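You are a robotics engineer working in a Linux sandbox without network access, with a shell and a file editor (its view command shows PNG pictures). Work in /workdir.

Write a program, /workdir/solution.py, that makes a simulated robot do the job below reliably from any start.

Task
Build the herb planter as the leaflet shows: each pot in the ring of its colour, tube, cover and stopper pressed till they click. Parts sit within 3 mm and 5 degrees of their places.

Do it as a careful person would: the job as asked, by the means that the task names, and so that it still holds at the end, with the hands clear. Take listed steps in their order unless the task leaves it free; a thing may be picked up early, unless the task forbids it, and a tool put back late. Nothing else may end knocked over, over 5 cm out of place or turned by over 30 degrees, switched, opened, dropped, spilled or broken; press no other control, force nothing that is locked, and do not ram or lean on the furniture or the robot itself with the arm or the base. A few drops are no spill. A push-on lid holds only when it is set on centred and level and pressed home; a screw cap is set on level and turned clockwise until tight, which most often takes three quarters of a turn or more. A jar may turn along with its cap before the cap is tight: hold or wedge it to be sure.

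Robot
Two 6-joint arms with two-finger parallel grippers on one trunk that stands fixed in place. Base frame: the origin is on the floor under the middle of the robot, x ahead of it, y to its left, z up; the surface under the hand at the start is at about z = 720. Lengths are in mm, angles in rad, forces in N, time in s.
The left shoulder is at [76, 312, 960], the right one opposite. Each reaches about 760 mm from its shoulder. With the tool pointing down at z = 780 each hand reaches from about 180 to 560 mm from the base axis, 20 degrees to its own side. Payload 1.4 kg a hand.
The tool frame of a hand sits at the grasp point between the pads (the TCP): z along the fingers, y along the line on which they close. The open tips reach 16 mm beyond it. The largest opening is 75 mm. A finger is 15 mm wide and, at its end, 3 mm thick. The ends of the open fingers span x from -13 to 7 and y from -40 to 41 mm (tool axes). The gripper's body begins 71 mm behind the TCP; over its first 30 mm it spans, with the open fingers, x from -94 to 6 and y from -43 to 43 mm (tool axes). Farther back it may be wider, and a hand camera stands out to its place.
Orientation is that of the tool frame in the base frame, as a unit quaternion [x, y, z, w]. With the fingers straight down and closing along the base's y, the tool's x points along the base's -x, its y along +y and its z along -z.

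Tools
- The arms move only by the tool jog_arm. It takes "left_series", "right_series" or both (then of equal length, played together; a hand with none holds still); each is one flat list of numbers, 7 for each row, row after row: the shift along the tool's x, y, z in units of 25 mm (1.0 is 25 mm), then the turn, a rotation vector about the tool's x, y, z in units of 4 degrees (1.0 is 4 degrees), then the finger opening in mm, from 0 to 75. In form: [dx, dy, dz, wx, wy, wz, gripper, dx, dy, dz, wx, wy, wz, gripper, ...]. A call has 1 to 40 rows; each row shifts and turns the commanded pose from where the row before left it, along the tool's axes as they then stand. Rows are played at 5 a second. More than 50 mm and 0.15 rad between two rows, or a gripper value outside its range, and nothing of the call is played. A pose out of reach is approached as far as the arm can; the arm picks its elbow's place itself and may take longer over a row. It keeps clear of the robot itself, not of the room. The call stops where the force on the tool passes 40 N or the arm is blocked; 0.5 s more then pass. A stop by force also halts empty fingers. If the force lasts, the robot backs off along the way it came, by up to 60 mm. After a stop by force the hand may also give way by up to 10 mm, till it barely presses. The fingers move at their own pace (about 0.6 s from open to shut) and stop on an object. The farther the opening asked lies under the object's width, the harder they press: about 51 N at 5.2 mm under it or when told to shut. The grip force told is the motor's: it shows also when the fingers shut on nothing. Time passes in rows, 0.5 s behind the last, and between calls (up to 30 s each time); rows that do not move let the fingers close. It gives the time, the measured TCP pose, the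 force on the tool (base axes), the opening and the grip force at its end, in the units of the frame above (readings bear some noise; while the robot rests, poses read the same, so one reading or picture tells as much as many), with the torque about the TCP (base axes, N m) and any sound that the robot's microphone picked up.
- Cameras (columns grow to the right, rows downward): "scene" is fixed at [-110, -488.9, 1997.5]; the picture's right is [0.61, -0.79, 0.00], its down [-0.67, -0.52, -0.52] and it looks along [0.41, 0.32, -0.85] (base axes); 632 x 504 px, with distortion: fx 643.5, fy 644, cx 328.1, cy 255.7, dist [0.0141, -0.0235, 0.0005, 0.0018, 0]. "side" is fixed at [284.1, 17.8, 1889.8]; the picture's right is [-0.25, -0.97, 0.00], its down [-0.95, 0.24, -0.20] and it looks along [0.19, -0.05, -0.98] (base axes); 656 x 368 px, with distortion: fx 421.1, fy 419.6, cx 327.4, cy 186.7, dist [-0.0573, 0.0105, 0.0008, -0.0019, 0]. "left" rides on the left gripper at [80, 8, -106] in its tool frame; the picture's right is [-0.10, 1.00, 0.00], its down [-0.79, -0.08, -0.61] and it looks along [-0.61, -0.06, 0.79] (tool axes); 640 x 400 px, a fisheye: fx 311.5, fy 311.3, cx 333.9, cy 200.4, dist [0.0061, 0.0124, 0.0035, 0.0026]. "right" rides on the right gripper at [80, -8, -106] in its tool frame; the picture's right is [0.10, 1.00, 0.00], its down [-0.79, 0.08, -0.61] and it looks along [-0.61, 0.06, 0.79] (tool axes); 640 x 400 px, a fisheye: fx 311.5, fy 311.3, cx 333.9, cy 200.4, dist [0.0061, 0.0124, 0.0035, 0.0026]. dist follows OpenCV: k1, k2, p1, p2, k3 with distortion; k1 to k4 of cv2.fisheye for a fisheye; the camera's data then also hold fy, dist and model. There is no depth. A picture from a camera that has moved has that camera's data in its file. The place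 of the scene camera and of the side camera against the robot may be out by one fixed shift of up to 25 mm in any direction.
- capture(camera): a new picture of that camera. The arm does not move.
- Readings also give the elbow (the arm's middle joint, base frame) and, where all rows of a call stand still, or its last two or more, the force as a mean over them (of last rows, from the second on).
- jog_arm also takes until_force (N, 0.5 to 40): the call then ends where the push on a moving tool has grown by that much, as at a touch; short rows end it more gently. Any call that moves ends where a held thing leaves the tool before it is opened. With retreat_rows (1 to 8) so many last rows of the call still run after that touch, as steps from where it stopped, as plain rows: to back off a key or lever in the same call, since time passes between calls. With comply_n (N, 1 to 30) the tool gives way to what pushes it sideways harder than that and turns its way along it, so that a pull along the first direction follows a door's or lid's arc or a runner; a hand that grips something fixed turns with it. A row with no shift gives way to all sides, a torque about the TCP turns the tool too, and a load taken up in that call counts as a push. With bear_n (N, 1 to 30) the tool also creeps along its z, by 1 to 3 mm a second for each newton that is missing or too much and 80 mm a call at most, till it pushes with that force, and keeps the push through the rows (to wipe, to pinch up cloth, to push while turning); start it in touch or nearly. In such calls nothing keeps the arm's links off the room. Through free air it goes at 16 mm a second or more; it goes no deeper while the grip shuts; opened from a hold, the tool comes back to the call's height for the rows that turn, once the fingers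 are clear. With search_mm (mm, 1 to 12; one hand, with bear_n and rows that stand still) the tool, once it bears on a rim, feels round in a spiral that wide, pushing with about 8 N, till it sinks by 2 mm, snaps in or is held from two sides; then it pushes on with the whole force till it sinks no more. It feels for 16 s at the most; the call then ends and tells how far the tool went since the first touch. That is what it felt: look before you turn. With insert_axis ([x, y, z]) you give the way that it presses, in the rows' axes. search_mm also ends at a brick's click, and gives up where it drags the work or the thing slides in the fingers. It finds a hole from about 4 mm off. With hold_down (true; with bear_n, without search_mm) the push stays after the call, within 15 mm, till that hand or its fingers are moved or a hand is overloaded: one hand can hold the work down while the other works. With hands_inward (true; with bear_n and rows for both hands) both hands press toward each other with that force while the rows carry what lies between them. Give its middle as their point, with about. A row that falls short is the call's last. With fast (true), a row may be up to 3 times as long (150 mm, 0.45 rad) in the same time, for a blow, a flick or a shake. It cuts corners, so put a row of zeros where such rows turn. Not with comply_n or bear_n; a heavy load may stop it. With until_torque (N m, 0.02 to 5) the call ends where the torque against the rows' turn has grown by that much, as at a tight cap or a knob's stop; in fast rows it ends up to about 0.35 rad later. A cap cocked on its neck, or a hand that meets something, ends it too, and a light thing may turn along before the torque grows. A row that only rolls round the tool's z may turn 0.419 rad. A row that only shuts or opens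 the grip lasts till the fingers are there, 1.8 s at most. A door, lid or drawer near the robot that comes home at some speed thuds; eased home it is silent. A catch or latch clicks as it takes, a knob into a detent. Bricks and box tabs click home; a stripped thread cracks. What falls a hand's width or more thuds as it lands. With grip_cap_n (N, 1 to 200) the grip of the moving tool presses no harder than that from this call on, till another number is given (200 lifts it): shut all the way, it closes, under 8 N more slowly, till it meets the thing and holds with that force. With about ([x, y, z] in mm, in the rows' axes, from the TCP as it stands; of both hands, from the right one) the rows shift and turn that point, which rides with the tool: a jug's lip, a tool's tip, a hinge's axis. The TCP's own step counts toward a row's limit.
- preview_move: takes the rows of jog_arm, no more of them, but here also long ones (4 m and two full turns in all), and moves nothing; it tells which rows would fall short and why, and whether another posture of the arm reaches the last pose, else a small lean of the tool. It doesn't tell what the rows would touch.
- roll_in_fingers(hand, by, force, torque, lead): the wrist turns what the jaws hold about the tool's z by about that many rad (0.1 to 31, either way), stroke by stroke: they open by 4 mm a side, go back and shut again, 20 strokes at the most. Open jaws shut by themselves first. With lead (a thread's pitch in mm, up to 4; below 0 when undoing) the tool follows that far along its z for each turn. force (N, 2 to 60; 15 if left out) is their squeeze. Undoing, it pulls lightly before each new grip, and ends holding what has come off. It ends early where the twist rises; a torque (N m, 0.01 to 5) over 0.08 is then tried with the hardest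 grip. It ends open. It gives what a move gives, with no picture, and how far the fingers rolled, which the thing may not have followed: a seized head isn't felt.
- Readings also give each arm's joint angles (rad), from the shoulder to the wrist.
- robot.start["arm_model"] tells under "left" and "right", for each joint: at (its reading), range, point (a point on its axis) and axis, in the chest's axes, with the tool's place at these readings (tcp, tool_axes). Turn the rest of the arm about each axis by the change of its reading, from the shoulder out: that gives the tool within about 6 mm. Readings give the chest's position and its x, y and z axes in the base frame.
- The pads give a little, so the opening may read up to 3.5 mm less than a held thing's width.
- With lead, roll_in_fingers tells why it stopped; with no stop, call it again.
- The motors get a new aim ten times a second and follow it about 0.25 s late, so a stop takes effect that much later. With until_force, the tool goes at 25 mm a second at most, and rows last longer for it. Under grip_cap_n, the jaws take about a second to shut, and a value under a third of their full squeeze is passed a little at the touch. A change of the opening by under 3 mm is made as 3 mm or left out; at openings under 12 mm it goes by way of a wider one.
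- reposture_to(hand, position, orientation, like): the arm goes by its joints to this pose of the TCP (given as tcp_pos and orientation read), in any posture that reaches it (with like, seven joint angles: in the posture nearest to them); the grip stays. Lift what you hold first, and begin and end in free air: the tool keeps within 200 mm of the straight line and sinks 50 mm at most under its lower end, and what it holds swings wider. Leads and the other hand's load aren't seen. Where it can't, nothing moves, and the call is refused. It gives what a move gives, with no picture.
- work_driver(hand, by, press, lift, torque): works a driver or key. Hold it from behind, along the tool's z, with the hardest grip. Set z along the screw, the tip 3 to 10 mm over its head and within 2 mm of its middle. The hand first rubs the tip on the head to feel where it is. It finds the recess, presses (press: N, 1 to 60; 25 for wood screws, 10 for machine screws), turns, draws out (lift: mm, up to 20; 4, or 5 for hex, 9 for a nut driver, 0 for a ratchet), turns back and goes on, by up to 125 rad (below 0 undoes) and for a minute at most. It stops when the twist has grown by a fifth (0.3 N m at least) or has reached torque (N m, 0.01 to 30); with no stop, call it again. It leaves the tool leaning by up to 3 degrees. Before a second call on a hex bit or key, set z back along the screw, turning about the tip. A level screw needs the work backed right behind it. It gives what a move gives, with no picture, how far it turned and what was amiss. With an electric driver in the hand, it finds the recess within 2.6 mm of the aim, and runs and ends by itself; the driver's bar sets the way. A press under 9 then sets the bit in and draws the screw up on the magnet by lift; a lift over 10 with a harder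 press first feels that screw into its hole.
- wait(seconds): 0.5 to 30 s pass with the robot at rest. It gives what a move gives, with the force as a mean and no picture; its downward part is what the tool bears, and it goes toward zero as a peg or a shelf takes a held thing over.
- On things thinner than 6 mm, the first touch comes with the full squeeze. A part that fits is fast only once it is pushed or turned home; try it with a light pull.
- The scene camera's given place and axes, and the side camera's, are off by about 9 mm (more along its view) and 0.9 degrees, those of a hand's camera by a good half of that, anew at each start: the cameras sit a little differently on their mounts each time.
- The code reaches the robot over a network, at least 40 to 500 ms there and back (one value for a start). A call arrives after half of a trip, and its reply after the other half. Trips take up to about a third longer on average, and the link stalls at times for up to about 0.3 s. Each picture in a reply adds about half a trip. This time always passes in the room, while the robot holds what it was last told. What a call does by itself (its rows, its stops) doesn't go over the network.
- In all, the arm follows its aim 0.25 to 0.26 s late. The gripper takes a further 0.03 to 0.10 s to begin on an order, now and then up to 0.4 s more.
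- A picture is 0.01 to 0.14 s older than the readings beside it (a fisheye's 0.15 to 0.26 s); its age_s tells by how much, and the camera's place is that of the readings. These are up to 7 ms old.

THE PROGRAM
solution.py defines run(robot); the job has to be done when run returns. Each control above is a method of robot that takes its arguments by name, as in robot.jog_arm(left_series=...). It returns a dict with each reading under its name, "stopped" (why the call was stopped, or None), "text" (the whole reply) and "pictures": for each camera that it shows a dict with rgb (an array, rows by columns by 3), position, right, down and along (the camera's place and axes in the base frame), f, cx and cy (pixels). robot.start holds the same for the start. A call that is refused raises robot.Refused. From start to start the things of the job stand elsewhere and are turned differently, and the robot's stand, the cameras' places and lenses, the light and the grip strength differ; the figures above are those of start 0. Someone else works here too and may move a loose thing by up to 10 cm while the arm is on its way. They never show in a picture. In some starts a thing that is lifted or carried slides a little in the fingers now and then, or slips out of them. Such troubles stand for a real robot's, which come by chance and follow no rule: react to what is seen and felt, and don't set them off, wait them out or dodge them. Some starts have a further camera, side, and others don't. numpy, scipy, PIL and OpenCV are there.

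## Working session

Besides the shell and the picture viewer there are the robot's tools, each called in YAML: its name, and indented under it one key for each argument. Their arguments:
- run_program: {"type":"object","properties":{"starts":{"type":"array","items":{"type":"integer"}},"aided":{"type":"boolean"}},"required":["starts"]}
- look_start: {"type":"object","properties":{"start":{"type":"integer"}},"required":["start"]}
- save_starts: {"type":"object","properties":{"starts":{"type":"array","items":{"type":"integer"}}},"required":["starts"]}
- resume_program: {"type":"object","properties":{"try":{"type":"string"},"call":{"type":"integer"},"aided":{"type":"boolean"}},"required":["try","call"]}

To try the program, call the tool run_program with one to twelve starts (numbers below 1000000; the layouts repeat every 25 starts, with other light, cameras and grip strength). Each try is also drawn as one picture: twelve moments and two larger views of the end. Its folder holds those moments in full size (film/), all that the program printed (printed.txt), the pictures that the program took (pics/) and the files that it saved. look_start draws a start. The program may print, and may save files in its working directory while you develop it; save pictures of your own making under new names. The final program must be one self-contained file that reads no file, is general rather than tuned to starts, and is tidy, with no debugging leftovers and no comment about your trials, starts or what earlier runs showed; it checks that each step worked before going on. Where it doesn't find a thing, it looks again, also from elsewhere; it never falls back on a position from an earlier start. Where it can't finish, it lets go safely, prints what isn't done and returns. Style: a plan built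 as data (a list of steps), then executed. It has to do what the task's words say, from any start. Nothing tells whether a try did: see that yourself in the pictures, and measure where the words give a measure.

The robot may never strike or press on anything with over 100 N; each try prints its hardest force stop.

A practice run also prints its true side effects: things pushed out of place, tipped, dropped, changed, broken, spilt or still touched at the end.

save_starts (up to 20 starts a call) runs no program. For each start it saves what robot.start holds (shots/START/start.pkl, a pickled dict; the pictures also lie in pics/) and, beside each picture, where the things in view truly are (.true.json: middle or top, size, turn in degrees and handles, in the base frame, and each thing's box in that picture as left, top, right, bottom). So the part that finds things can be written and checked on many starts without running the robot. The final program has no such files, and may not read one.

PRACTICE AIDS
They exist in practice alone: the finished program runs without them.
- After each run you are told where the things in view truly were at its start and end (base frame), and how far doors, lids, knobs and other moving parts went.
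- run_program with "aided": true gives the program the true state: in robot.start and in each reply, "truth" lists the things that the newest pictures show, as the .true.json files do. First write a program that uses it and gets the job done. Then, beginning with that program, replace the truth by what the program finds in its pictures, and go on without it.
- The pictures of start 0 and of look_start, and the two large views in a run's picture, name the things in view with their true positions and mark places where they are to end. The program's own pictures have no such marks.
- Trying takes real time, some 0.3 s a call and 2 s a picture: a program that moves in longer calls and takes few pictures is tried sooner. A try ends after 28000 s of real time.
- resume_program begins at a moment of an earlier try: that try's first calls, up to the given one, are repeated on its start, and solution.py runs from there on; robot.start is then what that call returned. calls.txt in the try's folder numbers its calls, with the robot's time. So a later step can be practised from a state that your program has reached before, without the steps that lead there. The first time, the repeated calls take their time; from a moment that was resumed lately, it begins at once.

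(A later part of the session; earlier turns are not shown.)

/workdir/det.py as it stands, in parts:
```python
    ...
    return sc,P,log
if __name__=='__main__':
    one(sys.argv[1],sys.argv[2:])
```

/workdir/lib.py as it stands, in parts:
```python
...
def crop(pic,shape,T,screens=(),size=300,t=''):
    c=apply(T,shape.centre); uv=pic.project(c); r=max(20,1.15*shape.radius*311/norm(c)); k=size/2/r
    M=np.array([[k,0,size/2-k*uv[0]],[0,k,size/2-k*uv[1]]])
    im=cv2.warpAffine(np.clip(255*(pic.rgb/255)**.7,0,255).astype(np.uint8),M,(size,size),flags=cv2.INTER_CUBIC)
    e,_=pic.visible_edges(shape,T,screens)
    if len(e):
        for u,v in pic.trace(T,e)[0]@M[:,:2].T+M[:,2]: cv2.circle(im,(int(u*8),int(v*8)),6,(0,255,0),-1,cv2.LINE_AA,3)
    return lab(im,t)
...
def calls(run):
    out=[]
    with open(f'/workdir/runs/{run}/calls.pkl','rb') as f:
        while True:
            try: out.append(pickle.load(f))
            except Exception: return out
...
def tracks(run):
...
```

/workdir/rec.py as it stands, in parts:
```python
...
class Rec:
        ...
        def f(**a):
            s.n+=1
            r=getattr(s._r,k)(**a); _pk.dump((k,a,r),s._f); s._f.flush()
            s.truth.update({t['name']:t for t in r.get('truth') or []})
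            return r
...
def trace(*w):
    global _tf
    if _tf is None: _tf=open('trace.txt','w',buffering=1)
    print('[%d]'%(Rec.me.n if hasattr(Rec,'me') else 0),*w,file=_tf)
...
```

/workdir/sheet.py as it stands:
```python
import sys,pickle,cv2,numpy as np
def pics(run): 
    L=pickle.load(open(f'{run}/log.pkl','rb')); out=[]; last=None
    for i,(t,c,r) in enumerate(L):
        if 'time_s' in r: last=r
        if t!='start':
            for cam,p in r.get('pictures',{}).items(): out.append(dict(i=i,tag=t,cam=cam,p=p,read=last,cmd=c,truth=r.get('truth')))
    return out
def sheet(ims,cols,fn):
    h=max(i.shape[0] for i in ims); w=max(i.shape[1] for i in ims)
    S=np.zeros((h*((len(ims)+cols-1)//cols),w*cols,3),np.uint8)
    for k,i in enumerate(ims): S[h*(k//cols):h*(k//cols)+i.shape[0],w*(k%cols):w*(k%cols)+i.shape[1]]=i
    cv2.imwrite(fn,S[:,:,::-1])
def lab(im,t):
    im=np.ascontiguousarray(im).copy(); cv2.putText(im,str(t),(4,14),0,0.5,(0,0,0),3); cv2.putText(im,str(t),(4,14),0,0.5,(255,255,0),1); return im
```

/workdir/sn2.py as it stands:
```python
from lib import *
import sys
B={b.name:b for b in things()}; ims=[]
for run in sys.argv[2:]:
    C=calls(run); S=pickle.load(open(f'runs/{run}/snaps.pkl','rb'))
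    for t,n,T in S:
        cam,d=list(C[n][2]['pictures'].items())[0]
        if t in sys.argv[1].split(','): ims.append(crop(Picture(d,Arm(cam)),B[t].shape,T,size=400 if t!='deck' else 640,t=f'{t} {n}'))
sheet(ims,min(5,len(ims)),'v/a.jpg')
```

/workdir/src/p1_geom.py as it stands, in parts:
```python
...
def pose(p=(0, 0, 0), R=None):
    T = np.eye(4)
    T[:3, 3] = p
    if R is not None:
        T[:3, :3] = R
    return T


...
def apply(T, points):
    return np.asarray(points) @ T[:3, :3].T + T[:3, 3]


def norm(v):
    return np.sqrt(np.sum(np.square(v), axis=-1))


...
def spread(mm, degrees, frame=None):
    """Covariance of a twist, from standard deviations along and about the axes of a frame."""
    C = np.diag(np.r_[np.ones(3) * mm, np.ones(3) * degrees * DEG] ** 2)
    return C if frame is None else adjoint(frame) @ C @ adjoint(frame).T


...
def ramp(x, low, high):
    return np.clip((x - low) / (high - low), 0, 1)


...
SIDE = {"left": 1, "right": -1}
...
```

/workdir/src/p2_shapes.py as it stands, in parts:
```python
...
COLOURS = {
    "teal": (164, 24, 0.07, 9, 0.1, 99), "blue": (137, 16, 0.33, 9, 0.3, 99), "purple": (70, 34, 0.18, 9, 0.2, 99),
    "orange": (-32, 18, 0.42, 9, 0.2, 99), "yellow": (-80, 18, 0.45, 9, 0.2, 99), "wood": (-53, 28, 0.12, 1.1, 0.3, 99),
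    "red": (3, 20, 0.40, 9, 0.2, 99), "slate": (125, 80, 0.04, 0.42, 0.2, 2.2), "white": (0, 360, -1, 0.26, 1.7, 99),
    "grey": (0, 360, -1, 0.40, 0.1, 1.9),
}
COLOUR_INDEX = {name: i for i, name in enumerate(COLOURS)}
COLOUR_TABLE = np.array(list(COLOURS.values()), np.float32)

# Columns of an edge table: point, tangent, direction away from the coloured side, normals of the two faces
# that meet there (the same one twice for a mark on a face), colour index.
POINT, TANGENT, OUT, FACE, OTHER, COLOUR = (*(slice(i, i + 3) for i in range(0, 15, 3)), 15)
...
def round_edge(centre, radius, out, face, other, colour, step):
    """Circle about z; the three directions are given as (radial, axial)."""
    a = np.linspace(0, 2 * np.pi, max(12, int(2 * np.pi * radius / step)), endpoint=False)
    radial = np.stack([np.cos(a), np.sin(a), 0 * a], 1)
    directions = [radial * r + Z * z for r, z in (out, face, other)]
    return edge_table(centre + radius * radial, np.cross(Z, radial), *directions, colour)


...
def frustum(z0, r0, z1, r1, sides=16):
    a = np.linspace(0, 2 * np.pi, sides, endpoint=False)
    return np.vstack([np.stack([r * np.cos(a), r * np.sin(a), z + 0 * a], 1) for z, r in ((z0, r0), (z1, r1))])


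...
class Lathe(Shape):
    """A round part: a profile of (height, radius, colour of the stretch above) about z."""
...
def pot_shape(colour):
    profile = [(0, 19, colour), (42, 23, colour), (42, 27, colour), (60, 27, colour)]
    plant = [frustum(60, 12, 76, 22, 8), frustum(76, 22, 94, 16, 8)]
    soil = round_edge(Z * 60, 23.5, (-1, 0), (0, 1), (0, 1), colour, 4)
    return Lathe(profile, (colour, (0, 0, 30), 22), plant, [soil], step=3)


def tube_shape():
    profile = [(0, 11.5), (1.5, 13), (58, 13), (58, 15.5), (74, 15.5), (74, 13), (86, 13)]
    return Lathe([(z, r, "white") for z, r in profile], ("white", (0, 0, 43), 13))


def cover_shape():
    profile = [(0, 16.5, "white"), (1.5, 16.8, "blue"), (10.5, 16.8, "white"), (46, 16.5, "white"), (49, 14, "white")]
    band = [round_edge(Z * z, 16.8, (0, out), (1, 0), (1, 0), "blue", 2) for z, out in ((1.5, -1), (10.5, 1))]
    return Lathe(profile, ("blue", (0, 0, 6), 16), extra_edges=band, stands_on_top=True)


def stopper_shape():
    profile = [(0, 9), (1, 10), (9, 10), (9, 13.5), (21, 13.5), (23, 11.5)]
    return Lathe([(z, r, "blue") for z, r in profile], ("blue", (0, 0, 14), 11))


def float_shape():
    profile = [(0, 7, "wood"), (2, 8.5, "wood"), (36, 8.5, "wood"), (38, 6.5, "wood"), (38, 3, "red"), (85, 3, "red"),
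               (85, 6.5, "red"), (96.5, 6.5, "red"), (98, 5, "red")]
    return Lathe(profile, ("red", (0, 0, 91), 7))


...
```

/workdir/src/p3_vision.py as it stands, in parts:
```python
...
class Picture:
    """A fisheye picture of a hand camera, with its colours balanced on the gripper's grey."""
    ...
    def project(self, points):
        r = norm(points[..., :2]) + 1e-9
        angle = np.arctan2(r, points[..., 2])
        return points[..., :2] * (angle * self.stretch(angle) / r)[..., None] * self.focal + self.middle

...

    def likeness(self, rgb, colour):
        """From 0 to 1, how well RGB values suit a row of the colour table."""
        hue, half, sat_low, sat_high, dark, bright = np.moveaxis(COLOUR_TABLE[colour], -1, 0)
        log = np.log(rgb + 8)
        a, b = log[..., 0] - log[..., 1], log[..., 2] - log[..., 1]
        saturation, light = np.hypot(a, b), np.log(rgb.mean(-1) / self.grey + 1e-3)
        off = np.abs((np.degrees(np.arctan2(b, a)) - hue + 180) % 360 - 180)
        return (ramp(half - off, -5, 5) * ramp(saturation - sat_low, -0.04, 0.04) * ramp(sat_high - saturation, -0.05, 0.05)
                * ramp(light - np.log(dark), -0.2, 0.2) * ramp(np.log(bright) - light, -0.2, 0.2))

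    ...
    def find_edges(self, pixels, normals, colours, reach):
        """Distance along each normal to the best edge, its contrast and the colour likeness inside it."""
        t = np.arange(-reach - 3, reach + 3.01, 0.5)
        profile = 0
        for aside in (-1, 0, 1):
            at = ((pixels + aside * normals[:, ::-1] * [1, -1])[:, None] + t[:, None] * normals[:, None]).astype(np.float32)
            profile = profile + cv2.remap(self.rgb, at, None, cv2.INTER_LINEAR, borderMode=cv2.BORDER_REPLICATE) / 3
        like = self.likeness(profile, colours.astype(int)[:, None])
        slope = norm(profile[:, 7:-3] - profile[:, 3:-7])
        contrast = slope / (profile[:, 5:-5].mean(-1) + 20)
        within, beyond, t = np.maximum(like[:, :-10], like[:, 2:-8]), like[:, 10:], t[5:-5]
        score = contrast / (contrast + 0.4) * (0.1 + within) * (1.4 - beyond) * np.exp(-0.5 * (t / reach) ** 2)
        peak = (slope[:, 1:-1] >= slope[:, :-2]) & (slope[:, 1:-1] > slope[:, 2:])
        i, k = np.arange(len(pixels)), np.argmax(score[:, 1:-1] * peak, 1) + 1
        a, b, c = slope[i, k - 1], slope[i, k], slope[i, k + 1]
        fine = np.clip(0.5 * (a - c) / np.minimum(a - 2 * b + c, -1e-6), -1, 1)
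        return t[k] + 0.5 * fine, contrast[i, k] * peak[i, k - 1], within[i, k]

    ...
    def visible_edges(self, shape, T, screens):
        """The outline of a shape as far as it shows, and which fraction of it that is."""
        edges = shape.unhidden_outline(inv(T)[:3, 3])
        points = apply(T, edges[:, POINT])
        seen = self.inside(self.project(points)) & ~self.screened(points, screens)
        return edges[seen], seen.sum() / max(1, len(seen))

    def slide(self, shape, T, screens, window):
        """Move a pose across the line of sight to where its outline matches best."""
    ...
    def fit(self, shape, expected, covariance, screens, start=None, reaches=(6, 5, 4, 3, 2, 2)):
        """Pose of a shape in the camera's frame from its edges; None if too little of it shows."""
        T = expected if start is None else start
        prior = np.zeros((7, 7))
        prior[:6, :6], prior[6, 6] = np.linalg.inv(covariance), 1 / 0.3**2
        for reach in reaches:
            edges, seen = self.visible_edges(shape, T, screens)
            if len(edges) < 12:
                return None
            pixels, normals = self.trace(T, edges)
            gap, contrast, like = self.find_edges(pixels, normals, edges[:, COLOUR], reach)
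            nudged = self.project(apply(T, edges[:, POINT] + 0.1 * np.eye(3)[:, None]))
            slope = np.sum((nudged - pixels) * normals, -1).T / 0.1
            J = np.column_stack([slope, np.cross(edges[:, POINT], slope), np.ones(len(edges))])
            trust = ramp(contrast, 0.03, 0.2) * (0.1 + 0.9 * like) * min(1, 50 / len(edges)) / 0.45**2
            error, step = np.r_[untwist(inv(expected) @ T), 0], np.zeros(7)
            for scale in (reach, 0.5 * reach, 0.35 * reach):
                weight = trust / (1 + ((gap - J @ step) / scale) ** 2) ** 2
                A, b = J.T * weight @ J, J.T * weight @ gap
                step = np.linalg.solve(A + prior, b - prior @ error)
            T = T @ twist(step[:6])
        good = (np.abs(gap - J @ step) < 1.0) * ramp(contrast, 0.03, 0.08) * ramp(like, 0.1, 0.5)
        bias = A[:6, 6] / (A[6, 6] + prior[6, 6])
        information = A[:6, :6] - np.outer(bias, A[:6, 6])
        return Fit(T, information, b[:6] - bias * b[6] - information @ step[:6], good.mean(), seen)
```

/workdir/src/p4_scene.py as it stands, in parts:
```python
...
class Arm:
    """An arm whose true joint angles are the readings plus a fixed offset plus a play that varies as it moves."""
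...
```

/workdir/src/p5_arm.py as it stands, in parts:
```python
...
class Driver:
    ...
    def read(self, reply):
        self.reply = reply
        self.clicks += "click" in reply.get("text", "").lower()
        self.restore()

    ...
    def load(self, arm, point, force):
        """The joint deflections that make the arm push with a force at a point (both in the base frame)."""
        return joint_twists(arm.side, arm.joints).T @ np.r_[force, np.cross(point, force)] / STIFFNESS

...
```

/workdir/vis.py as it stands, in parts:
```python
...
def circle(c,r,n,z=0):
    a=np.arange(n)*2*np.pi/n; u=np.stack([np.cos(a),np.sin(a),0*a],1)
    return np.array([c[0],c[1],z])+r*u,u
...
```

```bash
cd /workdir && export OMP_NUM_THREADS=1 && for r in 015_start4 015_start7; do echo $r; grep -v "\] chi\|candidate\|observe\|settle\|search.*True\|^ " runs/$r/trace.txt | cut -c1-150; done; python sn2.py deck 015_start4; cp v/a.jpg v/b.jpg;  python sn2.py "tube,cover,float,stopper,purple pot" 015_start4 015_start7
```

```text
015_start4
[54] stopper 81 1.8276212179074578
[71] take miss stopper [1.62 3.35 1.75]
[77] take miss stopper [-0.09  0.31 -0.03]
[78] gripped 25.5 55.7
[81] in hand [ 0.54 -0.12  0.   -0.01 -0.03  0.  ]
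[85] no view stopper 5 Trouble('the right arm has no clear path')
[85] no view stopper -20 Trouble('the right arm has no clear path')
[85] no view stopper 30 Trouble('the right arm has no clear path')
[105] tube 6 1.9799999999999998
[116] take miss tube [-0.74 -0.88 -0.28]
[117] gripped 24.7 56.1
[120] in hand [-1.41 -0.04  0.02 -0.    0.   -0.  ]
[124] no view tube 5 TypeError("'NoneType' object is not subscriptable")
[129] no view tube 30 TypeError("'NoneType' object is not subscriptable")
[134] no view tube 5 TypeError("'NoneType' object is not subscriptable")
[139] no view tube 30 TypeError("'NoneType' object is not subscriptable")
[159] Traceback (most recent call last):
IndexError: list index out of range

[168] float 61 1.7387378459235387
[179] take miss float [-1.51 -0.8   0.4 ]
[180] gripped 12.5 14.3
[184] in hand [-0.09 -0.62  1.74 -0.01  0.02  0.  ]
[188] no view float 5 TypeError("'NoneType' object is not subscriptable")
[188] no view float -20 Trouble('the left arm has no clear path')
[216] purple pot 113 1.9398406362338665
[229] take miss purple pot [-0.48 -0.39 -0.22]
[230] gripped 53.6 11.5
[233] in hand [-0.07  0.1   0.71  0.    0.   -0.  ]
[237] no view purple pot 5 TypeError("'NoneType' object is not subscriptable")
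[237] no view purple pot -20 TypeError("'NoneType' object is not subscriptable")
[237] no view purple pot 30 TypeError("'NoneType' object is not subscriptable")
[257] deck 8 1.9863152354238303
[274] take miss deck [-0.51  0.53 -1.57]
[275] gripped 12.5 55.8
[278] in hand [ 1.32  3.91  0.66  0.01 -0.    0.  ]
[282] no view deck 0 Trouble('the left arm has no clear path')
[282] no view deck -15 Trouble('the left arm has no clear path')
[282] no view deck -30 Trouble('the left arm has no clear path')
[282] no view deck -45 TypeError("'NoneType' object is not subscriptable")
015_start7
[50] stopper 47 1.9302813444565534
[64] take miss stopper [ 0.9  -0.42  0.62]
[65] gripped 25.4 59.4
[68] in hand [-0.19 -0.05 -1.37 -0.   -0.03 -0.  ]
[72] no view stopper 5 Trouble('the right arm has no clear path')
[72] no view stopper -20 Trouble('the right arm has no clear path')
[72] no view stopper 30 Trouble('the right arm has no clear path')
[92] tube 9 1.78
[109] the tube is not between the fingers
[118] tube 9 1.7799999999999994
[129] the tube is not between the fingers
[138] tube 9 1.7799999999999998
[149] the tube is not between the fingers
[153] in hand [ 639.42 -351.21 -477.25    2.16   -0.24   -0.  ]
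[157] no view tube 5 TypeError("'NoneType' object is not subscriptable")
[157] no view tube -20 TypeError("'NoneType' object is not subscriptable")
[157] no view tube 30 TypeError("'NoneType' object is not subscriptable")
[161] no view tube 5 TypeError("'NoneType' object is not subscriptable")
[161] no view tube -20 TypeError("'NoneType' object is not subscriptable")
[161] no view tube 30 TypeError("'NoneType' object is not subscriptable")
[161] Traceback (most recent call last):
KeyError: <<run_path>.Arm object at 0x7f175107a660>

[169] cover 12 1.9290865669877797
[180] take miss cover [-0.36 -0.53 -0.4 ]
[181] gripped 32.3 59.0
[184] in hand [-0.89  0.03  0.43 -0.    0.01 -0.  ]
[188] no view cover 5 TypeError("'NoneType' object is not subscriptable")
[203] no view cover 5 TypeError("'NoneType' object is not subscriptable")
[208] no view cover 30 TypeError("'NoneType' object is not subscriptable")
[215] )
<run_path>.Trouble: the right arm was stopped: stopped (right hand): the held thing left the tool; the commanded pose is now the measured one
Traceback (most recent call last):
  File "/workdir/sn2.py", line 9, in <module>
    sheet(ims,min(5,len(ims)),'v/a.jpg')
    ~~~~~^^^^^^^^^^^^^^^^^^^^^^^^^^^^^^^
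  File "/workdir/sheet.py", line 10, in sheet
    h=max(i.shape[0] for i in ims); w=max(i.shape[1] for i in ims)
ValueError: max() iterable argument is empty
```

View /workdir/v/b.jpg

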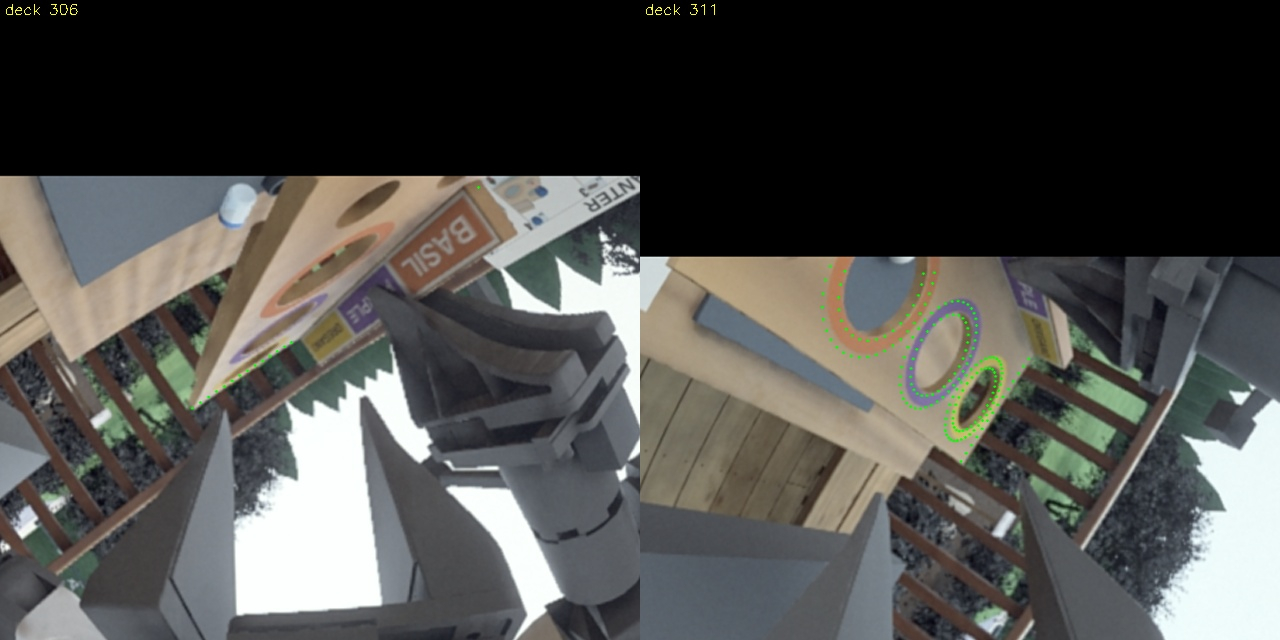

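View /workdir/v/a.jpg

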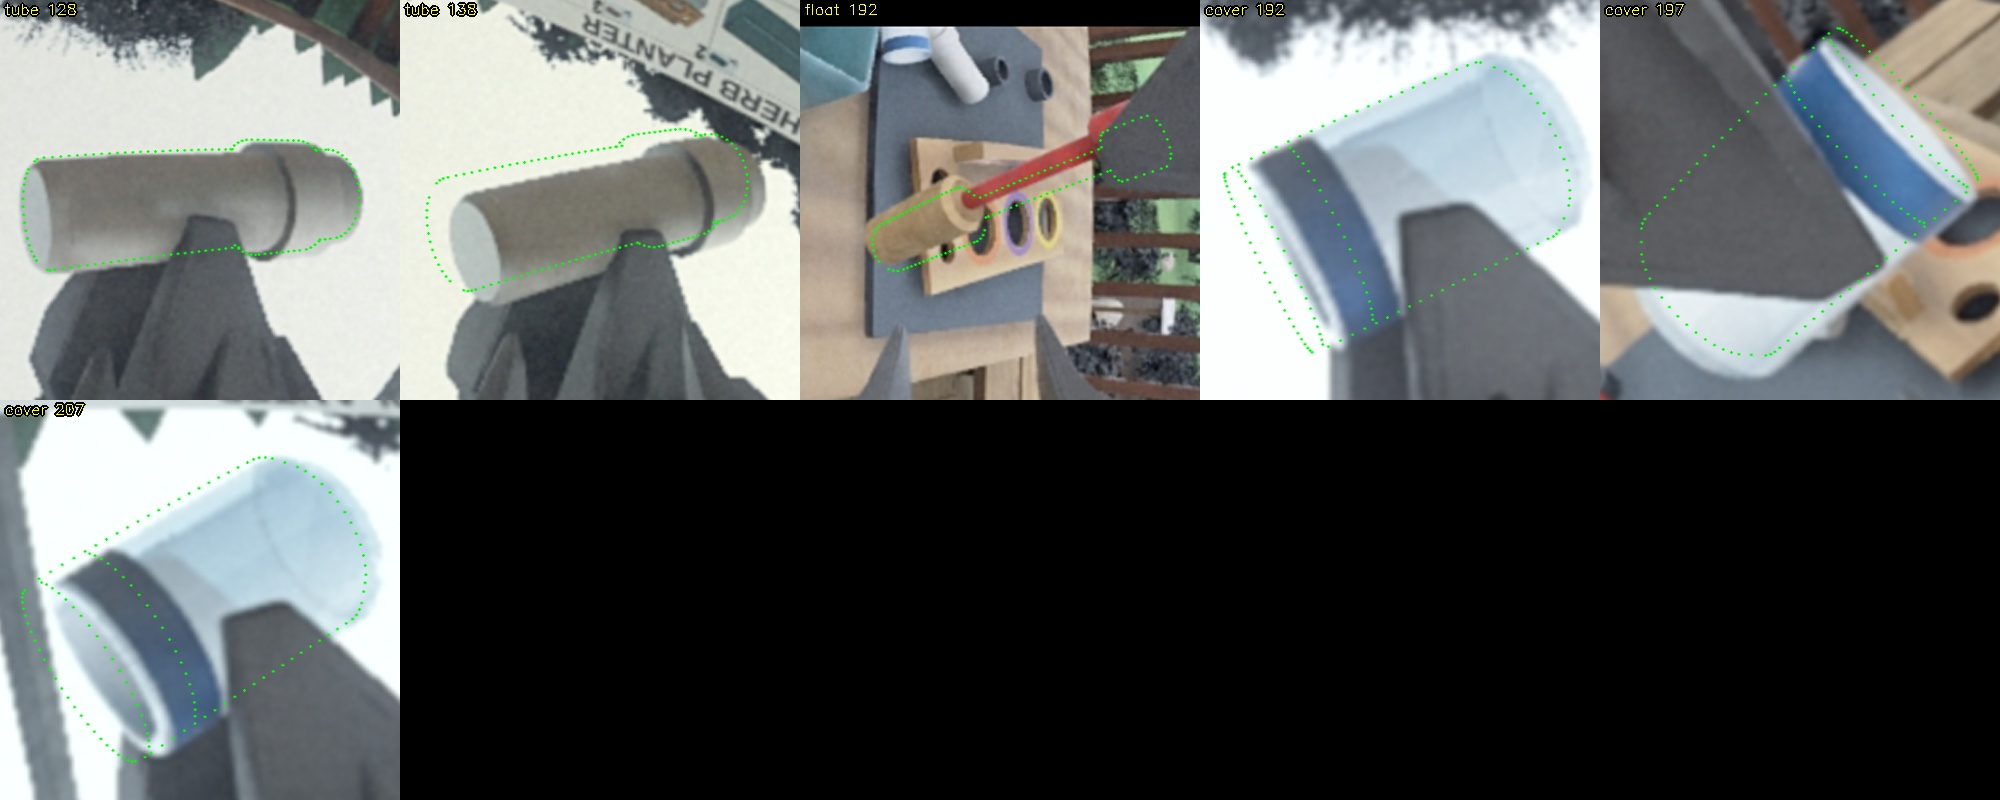

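```bash
cd /workdir && export OMP_NUM_THREADS=1 && cat > tv.py <<'E'
# tv.py NAMES(,) FILTER RUN... : refit logged tracks with the present shapes and draw them
from lib import *
import sys
def refit(t,shape=None,wide=0):
    shape=shape or t['shape']; pic=t.pic; S=t['S']+spread(wide,wide,pose(shape.centre))
    return pic.fit(shape,t['ex'],S,t['scr'],t['T'] if t['q'] else pic.slide(shape,t['ex'],t['scr'],12))
def show(t,fit,size=330,shape=None):
    pic=t.pic; shape=shape or t['shape']; T=fit.pose if fit else t['ex']
    c=apply(T,shape.centre); uv=pic.project(c); r=max(20,1.15*shape.radius*311/norm(c)); k=size/2/r
    M=np.array([[k,0,size/2-k*uv[0]],[0,k,size/2-k*uv[1]]])
    im=cv2.warpAffine(np.clip(255*(pic.rgb/255)**.75,0,255).astype(np.uint8),M,(size,size),flags=cv2.INTER_CUBIC)
    e,seen=pic.visible_edges(shape,T,t['scr'])
    if len(e):
        px,n=pic.trace(T,e); gap,con,like=pic.find_edges(px,n,e[:,COLOUR],2)
        for (u,v),g,c_,l in zip(px@M[:,:2].T+M[:,2],gap,con,like):
            cv2.circle(im,(int(u*8),int(v*8)),9,(255,255,0) if l<.3 else (0,200,255) if c_<.055 else (255,0,0) if abs(g)>1 else (0,255,0),-1,cv2.LINE_AA,3)
    return lab(im,'%s %s:%d q%s>%.2f s%.1f'%(t['name'],t['run'][2:].replace('start',''),t['n'],t['q'] and round(float(t['q']),2),fit.quality if fit else 0,seen))
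if __name__=='__main__':
    ims=[]
    for run in sys.argv[3:]:
        for t in tracks(run):
            n,q,d,held=t['n'],t['q'],norm(apply(t['ex'],t['shape'].centre)),t['parent'] in SIDE
            if t['name'] in sys.argv[1].split(',') and eval(sys.argv[2]): ims.append(t)
    print(len(ims)); ims=[ims[i] for i in np.unique(np.linspace(0,len(ims)-1,min(18,len(ims))).astype(int))]
    sheet([show(t,refit(t)) for t in ims],min(6,len(ims)),'v/a.jpg')
E
python tv.py tube,cover,stopper "q is not None and q<.66 and d<200" 015_start7 015_start4; python -c "
from lib import *
C=calls('015_start7')
for i in (213,214,215):
  if i<len(C): print(C[i][0],[l for l in C[i][2].get('text','').split('\n') if l.startswith('right_tcp') or l.startswith('right_f') or l.startswith('right_grip') or 'stop' in l or 'sound' in l])"
```

```text
7
capture []
jog_arm ['right_tcp_pos: [460.3, -303.5, 776.9]', 'right_force: [0.2, -0.6, 2.7]', 'right_gripper_width: 0.0', 'right_grip_force: 44.2', 'stopped in row 5 (right hand): the held thing left the tool; the commanded pose is now the measured one']
reposture_to ['right_tcp_pos: [460.5, -303.7, 777.2]', 'right_force: [-0.3, 1.3, 1.1]', 'right_gripper_width: 0.0', 'right_grip_force: 44.0', 'stopped (right hand): the held thing left the tool; the commanded pose is now the measured one']
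```

View /workdir/v/a.jpg

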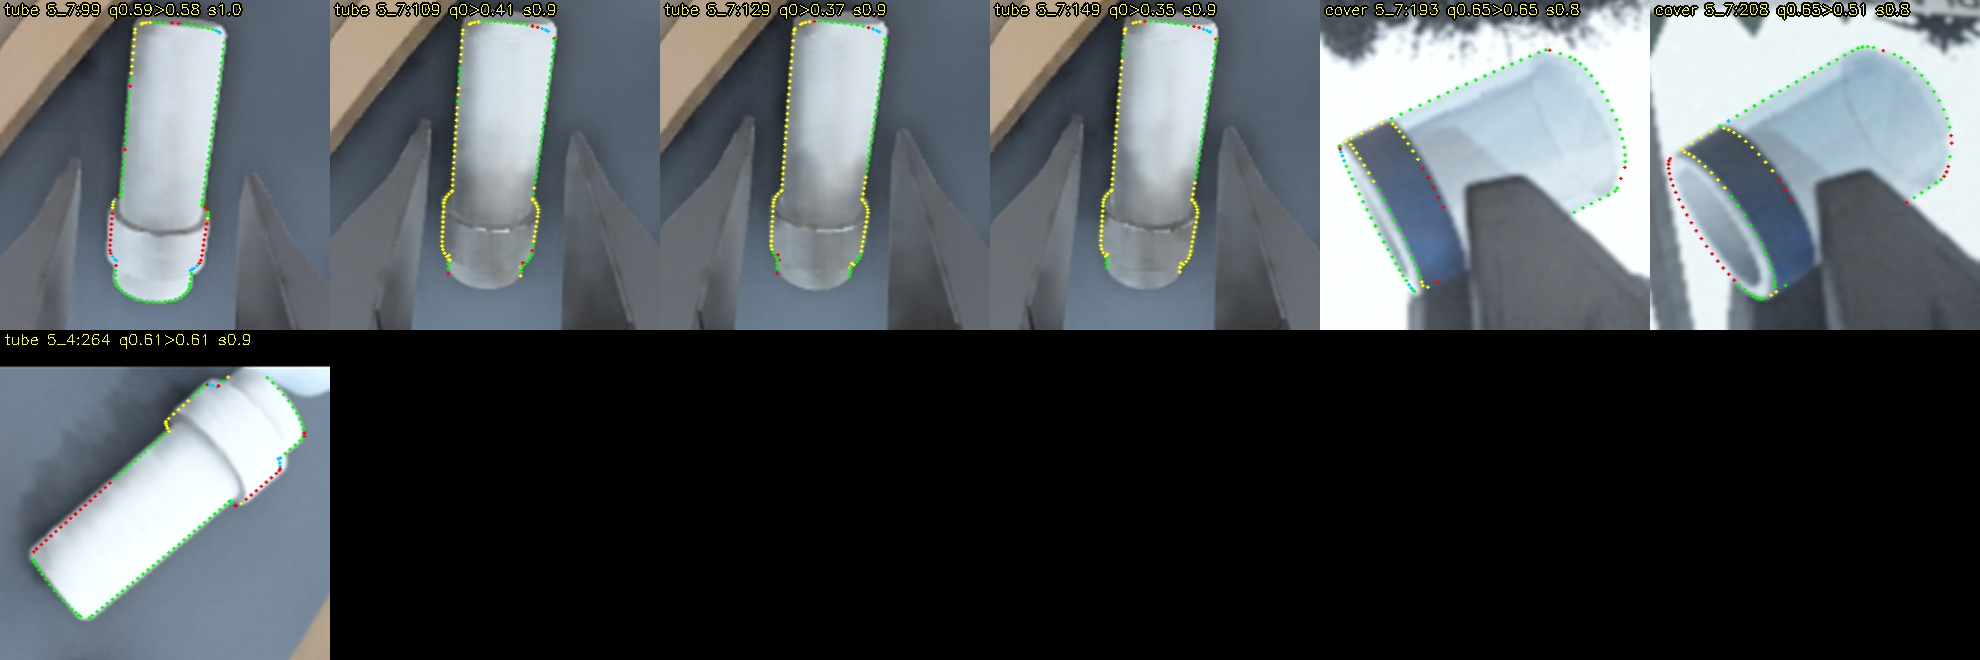

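```bash
cd /workdir && export OMP_NUM_THREADS=1 && python - <<'E'
s=open('src/p3_vision.py').read()
s=s.replace('''    def likeness(self, rgb, colour):
        """From 0 to 1, how well RGB values suit a row of the colour table."""
        hue, half, sat_low, sat_high, dark, bright = np.moveaxis(COLOUR_TABLE[colour], -1, 0)
''','''    def likeness(self, rgb, colour, table=COLOUR_TABLE):
        """From 0 to 1, how well RGB values suit a row of a colour table."""
        hue, half, sat_low, sat_high, dark, bright = np.moveaxis(table[colour], -1, 0)
''')
s=s.replace('''        like = self.likeness(profile, colours.astype(int)[:, None])
''','''        like, shaded = (self.likeness(profile, colours.astype(int)[:, None], table) for table in (COLOUR_TABLE, SHADED_TABLE))
''')
s=s.replace('''        within, beyond, t = np.maximum(like[:, :-10], like[:, 2:-8]), like[:, 10:], t[5:-5]
''','''        beyond, like, t = like[:, 10:], np.maximum(like, 0.45 * shaded), t[5:-5]
        within = np.maximum(like[:, :-10], like[:, 2:-8])
''')
s=s.replace("good = (np.abs(gap - J @ step) < 1.0) * ramp(contrast, 0.03, 0.08) * ramp(like, 0.1, 0.5)","good = (np.abs(gap - J @ step) < np.maximum(1, 0.55 * norm(slope))) * ramp(contrast, 0.03, 0.08) * ramp(like, 0.1, 0.5)")
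open('src/p3_vision.py','w').write(s)
s=open('src/p2_shapes.py').read()
s=s.replace('''COLOUR_TABLE = np.array(list(COLOURS.values()), np.float32)
''','''COLOUR_TABLE = np.array(list(COLOURS.values()), np.float32)
SHADED_TABLE = COLOUR_TABLE * np.array([1, 1.3, 0.6, 1.2, 0.4, 1], np.float32)
''')
open('src/p2_shapes.py','w').write(s)
E
cat > pf.py <<'E'
from tv import *
def cover(p):
    r,rb,z0,z1,c,rc=p
    return Lathe([(0,r,"white"),(z0,rb,"blue"),(z1,rb,"white"),(z1+.01,r,"white"),(49-c,r,"white"),(49,rc,"white")],None,extra_edges=[round_edge(Z*z,rb,(0,o),(1,0),(1,0),"blue",2) for z,o in((z0,-1),(z1,1))])
M={'tube':(lambda p:Lathe([(z,r,'white') for z,r in [(0,p[0]-p[1]),(p[1],p[0]),(p[2],p[0]),(p[2],p[3]),(p[4],p[3]),(p[4],p[5]),(86-p[6],p[5]),(86,p[5]-p[6])]],None),[13,1.2,58,15.8,74,13,1]),
'cover':(cover,[16.5,16.8,1.5,10.5,3,14]),
'stopper':(lambda p:Lathe([(z,r,'blue') for z,r in [(0,p[0]-p[1]),(p[1],p[0]),(p[2],p[0]),(p[2],p[3]),(23-p[4],p[3]),(23,p[5])]],None),[10,1,9,13.5,2,11.5]),
'float':(lambda p:Lathe([(0,p[0]-p[1],'wood'),(p[1],p[0],'wood'),(p[2]-p[3],p[0],'wood'),(p[2],p[0]-p[3],'wood'),(p[2],p[4],'red'),(p[5],p[4],'red'),(p[5],p[6],'red'),(98-p[7],p[6],'red'),(98,p[6]-p[7],'red')],None),[8.5,1.6,38,2,3,85,6.5,1.5]),
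'pot':(lambda p:Lathe([(z,r,'purple') for z,r in [(0,p[0]),(p[1],p[2]),(p[1],27),(p[3],27)]],None,[frustum(60, 12, 76, 22, 8), frustum(76, 22, 94, 16, 8)],[round_edge(Z*p[3],p[4],(-1,0),(0,1),(0,1),'purple',4)],step=3),[19,42,23,60,23.5])}
name=sys.argv[1]; f,p=M[name]; p=np.array(p,float)
Ts=[t for run in sys.argv[2:] for t in tracks(run) if t['name']==name.replace('pot','purple pot') and t['q'] and norm(apply(t['ex'],t['shape'].centre))<215]
Ts=sorted(Ts,key=lambda t:norm(apply(t['ex'],t['shape'].centre))-100*(t['parent'] not in(None,t['arm'])))[:28]; print(len(Ts))
def cost(p):
    sh=f(p); c=[]
    for t in Ts:
        fit=t.pic.fit(sh,t['ex'],t['S']+spread(2,2,pose(sh.centre)),t['scr'],t['T'],reaches=(4,3,2))
        if not fit: continue
        e,_=t.pic.visible_edges(sh,fit.pose,t['scr']); px,n=t.pic.trace(fit.pose,e); g,con,l=t.pic.find_edges(px,n,e[:,COLOUR],2)
        w=ramp(con,.03,.1); g=g-np.clip(np.median(g),-.4,.4); c.append(np.sum(w*g*g/(g*g+.7**2))/w.sum())
    return np.mean(c)
best=cost(p); print(p,best)
for step in (.8,.4,.2):
    for i in range(len(p)):
        for s in (1,-1):
            moved=False
            while True:
                q=p.copy(); q[i]+=s*step
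                c=cost(q) if q.min()>0.1 else 9
                if c<best-2e-4: best,p,moved=c,q,True
                else: break
            if moved: break
    print(name,p,round(best,4),flush=True)
E
R="015_start4 015_start7"; (for n in tube stopper pot; do python pf.py $n $R; done >/tmp/o1 2>&1 & for n in cover float; do python pf.py $n $R; done > /tmp/o2 2>&1; wait); cat /tmp/o1 /tmp/o2
```

```text
28
[13.   1.2 58.  15.8 74.  13.   1. ] 0.15954553800750876
tube [13.   2.  60.4 15.8 75.6 13.   1. ] 0.1138
tube [13.   2.4 60.  15.8 75.6 13.   1. ] 0.1098
tube [13.   2.4 60.  16.  75.2 13.   1. ] 0.0993
13
[10.   1.   9.  13.5  2.  11.5] 0.1944780473933719
stopper [10.   1.   9.  13.5  2.  10.7] 0.1939
stopper [10.   1.4  9.4 13.5  2.  10.7] 0.1901
stopper [10.   1.4  9.4 13.5  2.  10.7] 0.1901
12
[19.  42.  23.  60.  23.5] 0.23217135213659257
pot [19.  42.  23.  60.8 24.3] 0.2121
pot [18.6 41.6 23.  60.4 23.9] 0.1963
pot [18.8 41.6 23.  60.4 23.9] 0.1961
20
[16.5 16.8  1.5 10.5  3.  14. ] 0.20455277628526503
cover [16.5 16.8  0.7 10.5  3.8 13.2] 0.1332
cover [16.9 17.2  0.7 10.5  4.2 14. ] 0.0983
cover [16.9 17.   0.7 10.5  4.2 14. ] 0.0942
28
[ 8.5  1.6 38.   2.   3.  85.   6.5  1.5] 0.2708362895898174
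float [ 9.3  0.8 33.2  2.   3.  85.   6.5  1.5] 0.1875
float [ 9.3  1.6 33.2  2.4  3.  85.   6.9  1.5] 0.1755
float [ 9.3  1.4 33.2  2.4  3.  84.8  6.9  1.5] 0.1728
```

```bash
cd /workdir && export OMP_NUM_THREADS=1 && python - <<'E'
s=open('src/p2_shapes.py').read()
s=s.replace("profile = [(0, 9), (1, 10), (9, 10), (9, 13.5), (21, 13.5), (23, 11.5)]","profile = [(0, 8.7), (1.3, 10), (9.3, 10), (9.3, 13.5), (21, 13.5), (23, 11)]")
s=s.replace("profile = [(0, 11.5), (1.5, 13), (58, 13), (58, 15.5), (74, 15.5), (74, 13), (86, 13)]","profile = [(0, 11), (2.2, 13), (60, 13), (60, 16), (75, 16), (75, 13), (85, 13), (86, 12)]")
s=s.replace('''[(0, 16.5, "white"), (1.5, 16.8, "blue"), (10.5, 16.8, "white"), (46, 16.5, "white"), (49, 14, "white")]''','''[(0, 17, "white"), (0.8, 17, "blue"), (10.5, 17, "white"), (45, 17, "white"), (49, 14, "white")]''').replace('''round_edge(Z * z, 16.8, (0, out), (1, 0), (1, 0), "blue", 2) for z, out in ((1.5, -1), (10.5, 1))''','''round_edge(Z * z, 17, (0, out), (1, 0), (1, 0), "blue", 2) for z, out in ((0.8, -1), (10.5, 1))''')
s=s.replace("[(0, 19, colour), (42, 23, colour), (42, 27, colour), (60, 27, colour)]","[(0, 19, colour), (42, 23, colour), (42, 27, colour), (60.3, 27, colour)]").replace("round_edge(Z * 60, 23.5,","round_edge(Z * 60.3, 23.9,")
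open('src/p2_shapes.py','w').write(s)
E
cat > fl.py <<'E'
from tv import *
C=calls('014_start1'); ims=[]; sh=float_shape()
for t,n,T in pickle.load(open('runs/014_start1/snaps.pkl','rb')):
    if t=='float':
        cam,d=list(C[n][2]['pictures'].items())[0]; p=Picture(d,Arm(cam))
        f=p.fit(sh,T,spread(4,2),[],reaches=(8,6,5,4,3,2)); ims.append(crop(p,sh,f.pose,size=600))
for t in tracks('015_start4'):
    if t['name']=='float' and t['n'] in(193,184,168): ims.append(show(t,refit(t),600))
sheet(ims,3,'v/a.jpg')
E
python fl.py
```

```text
(no output)
```

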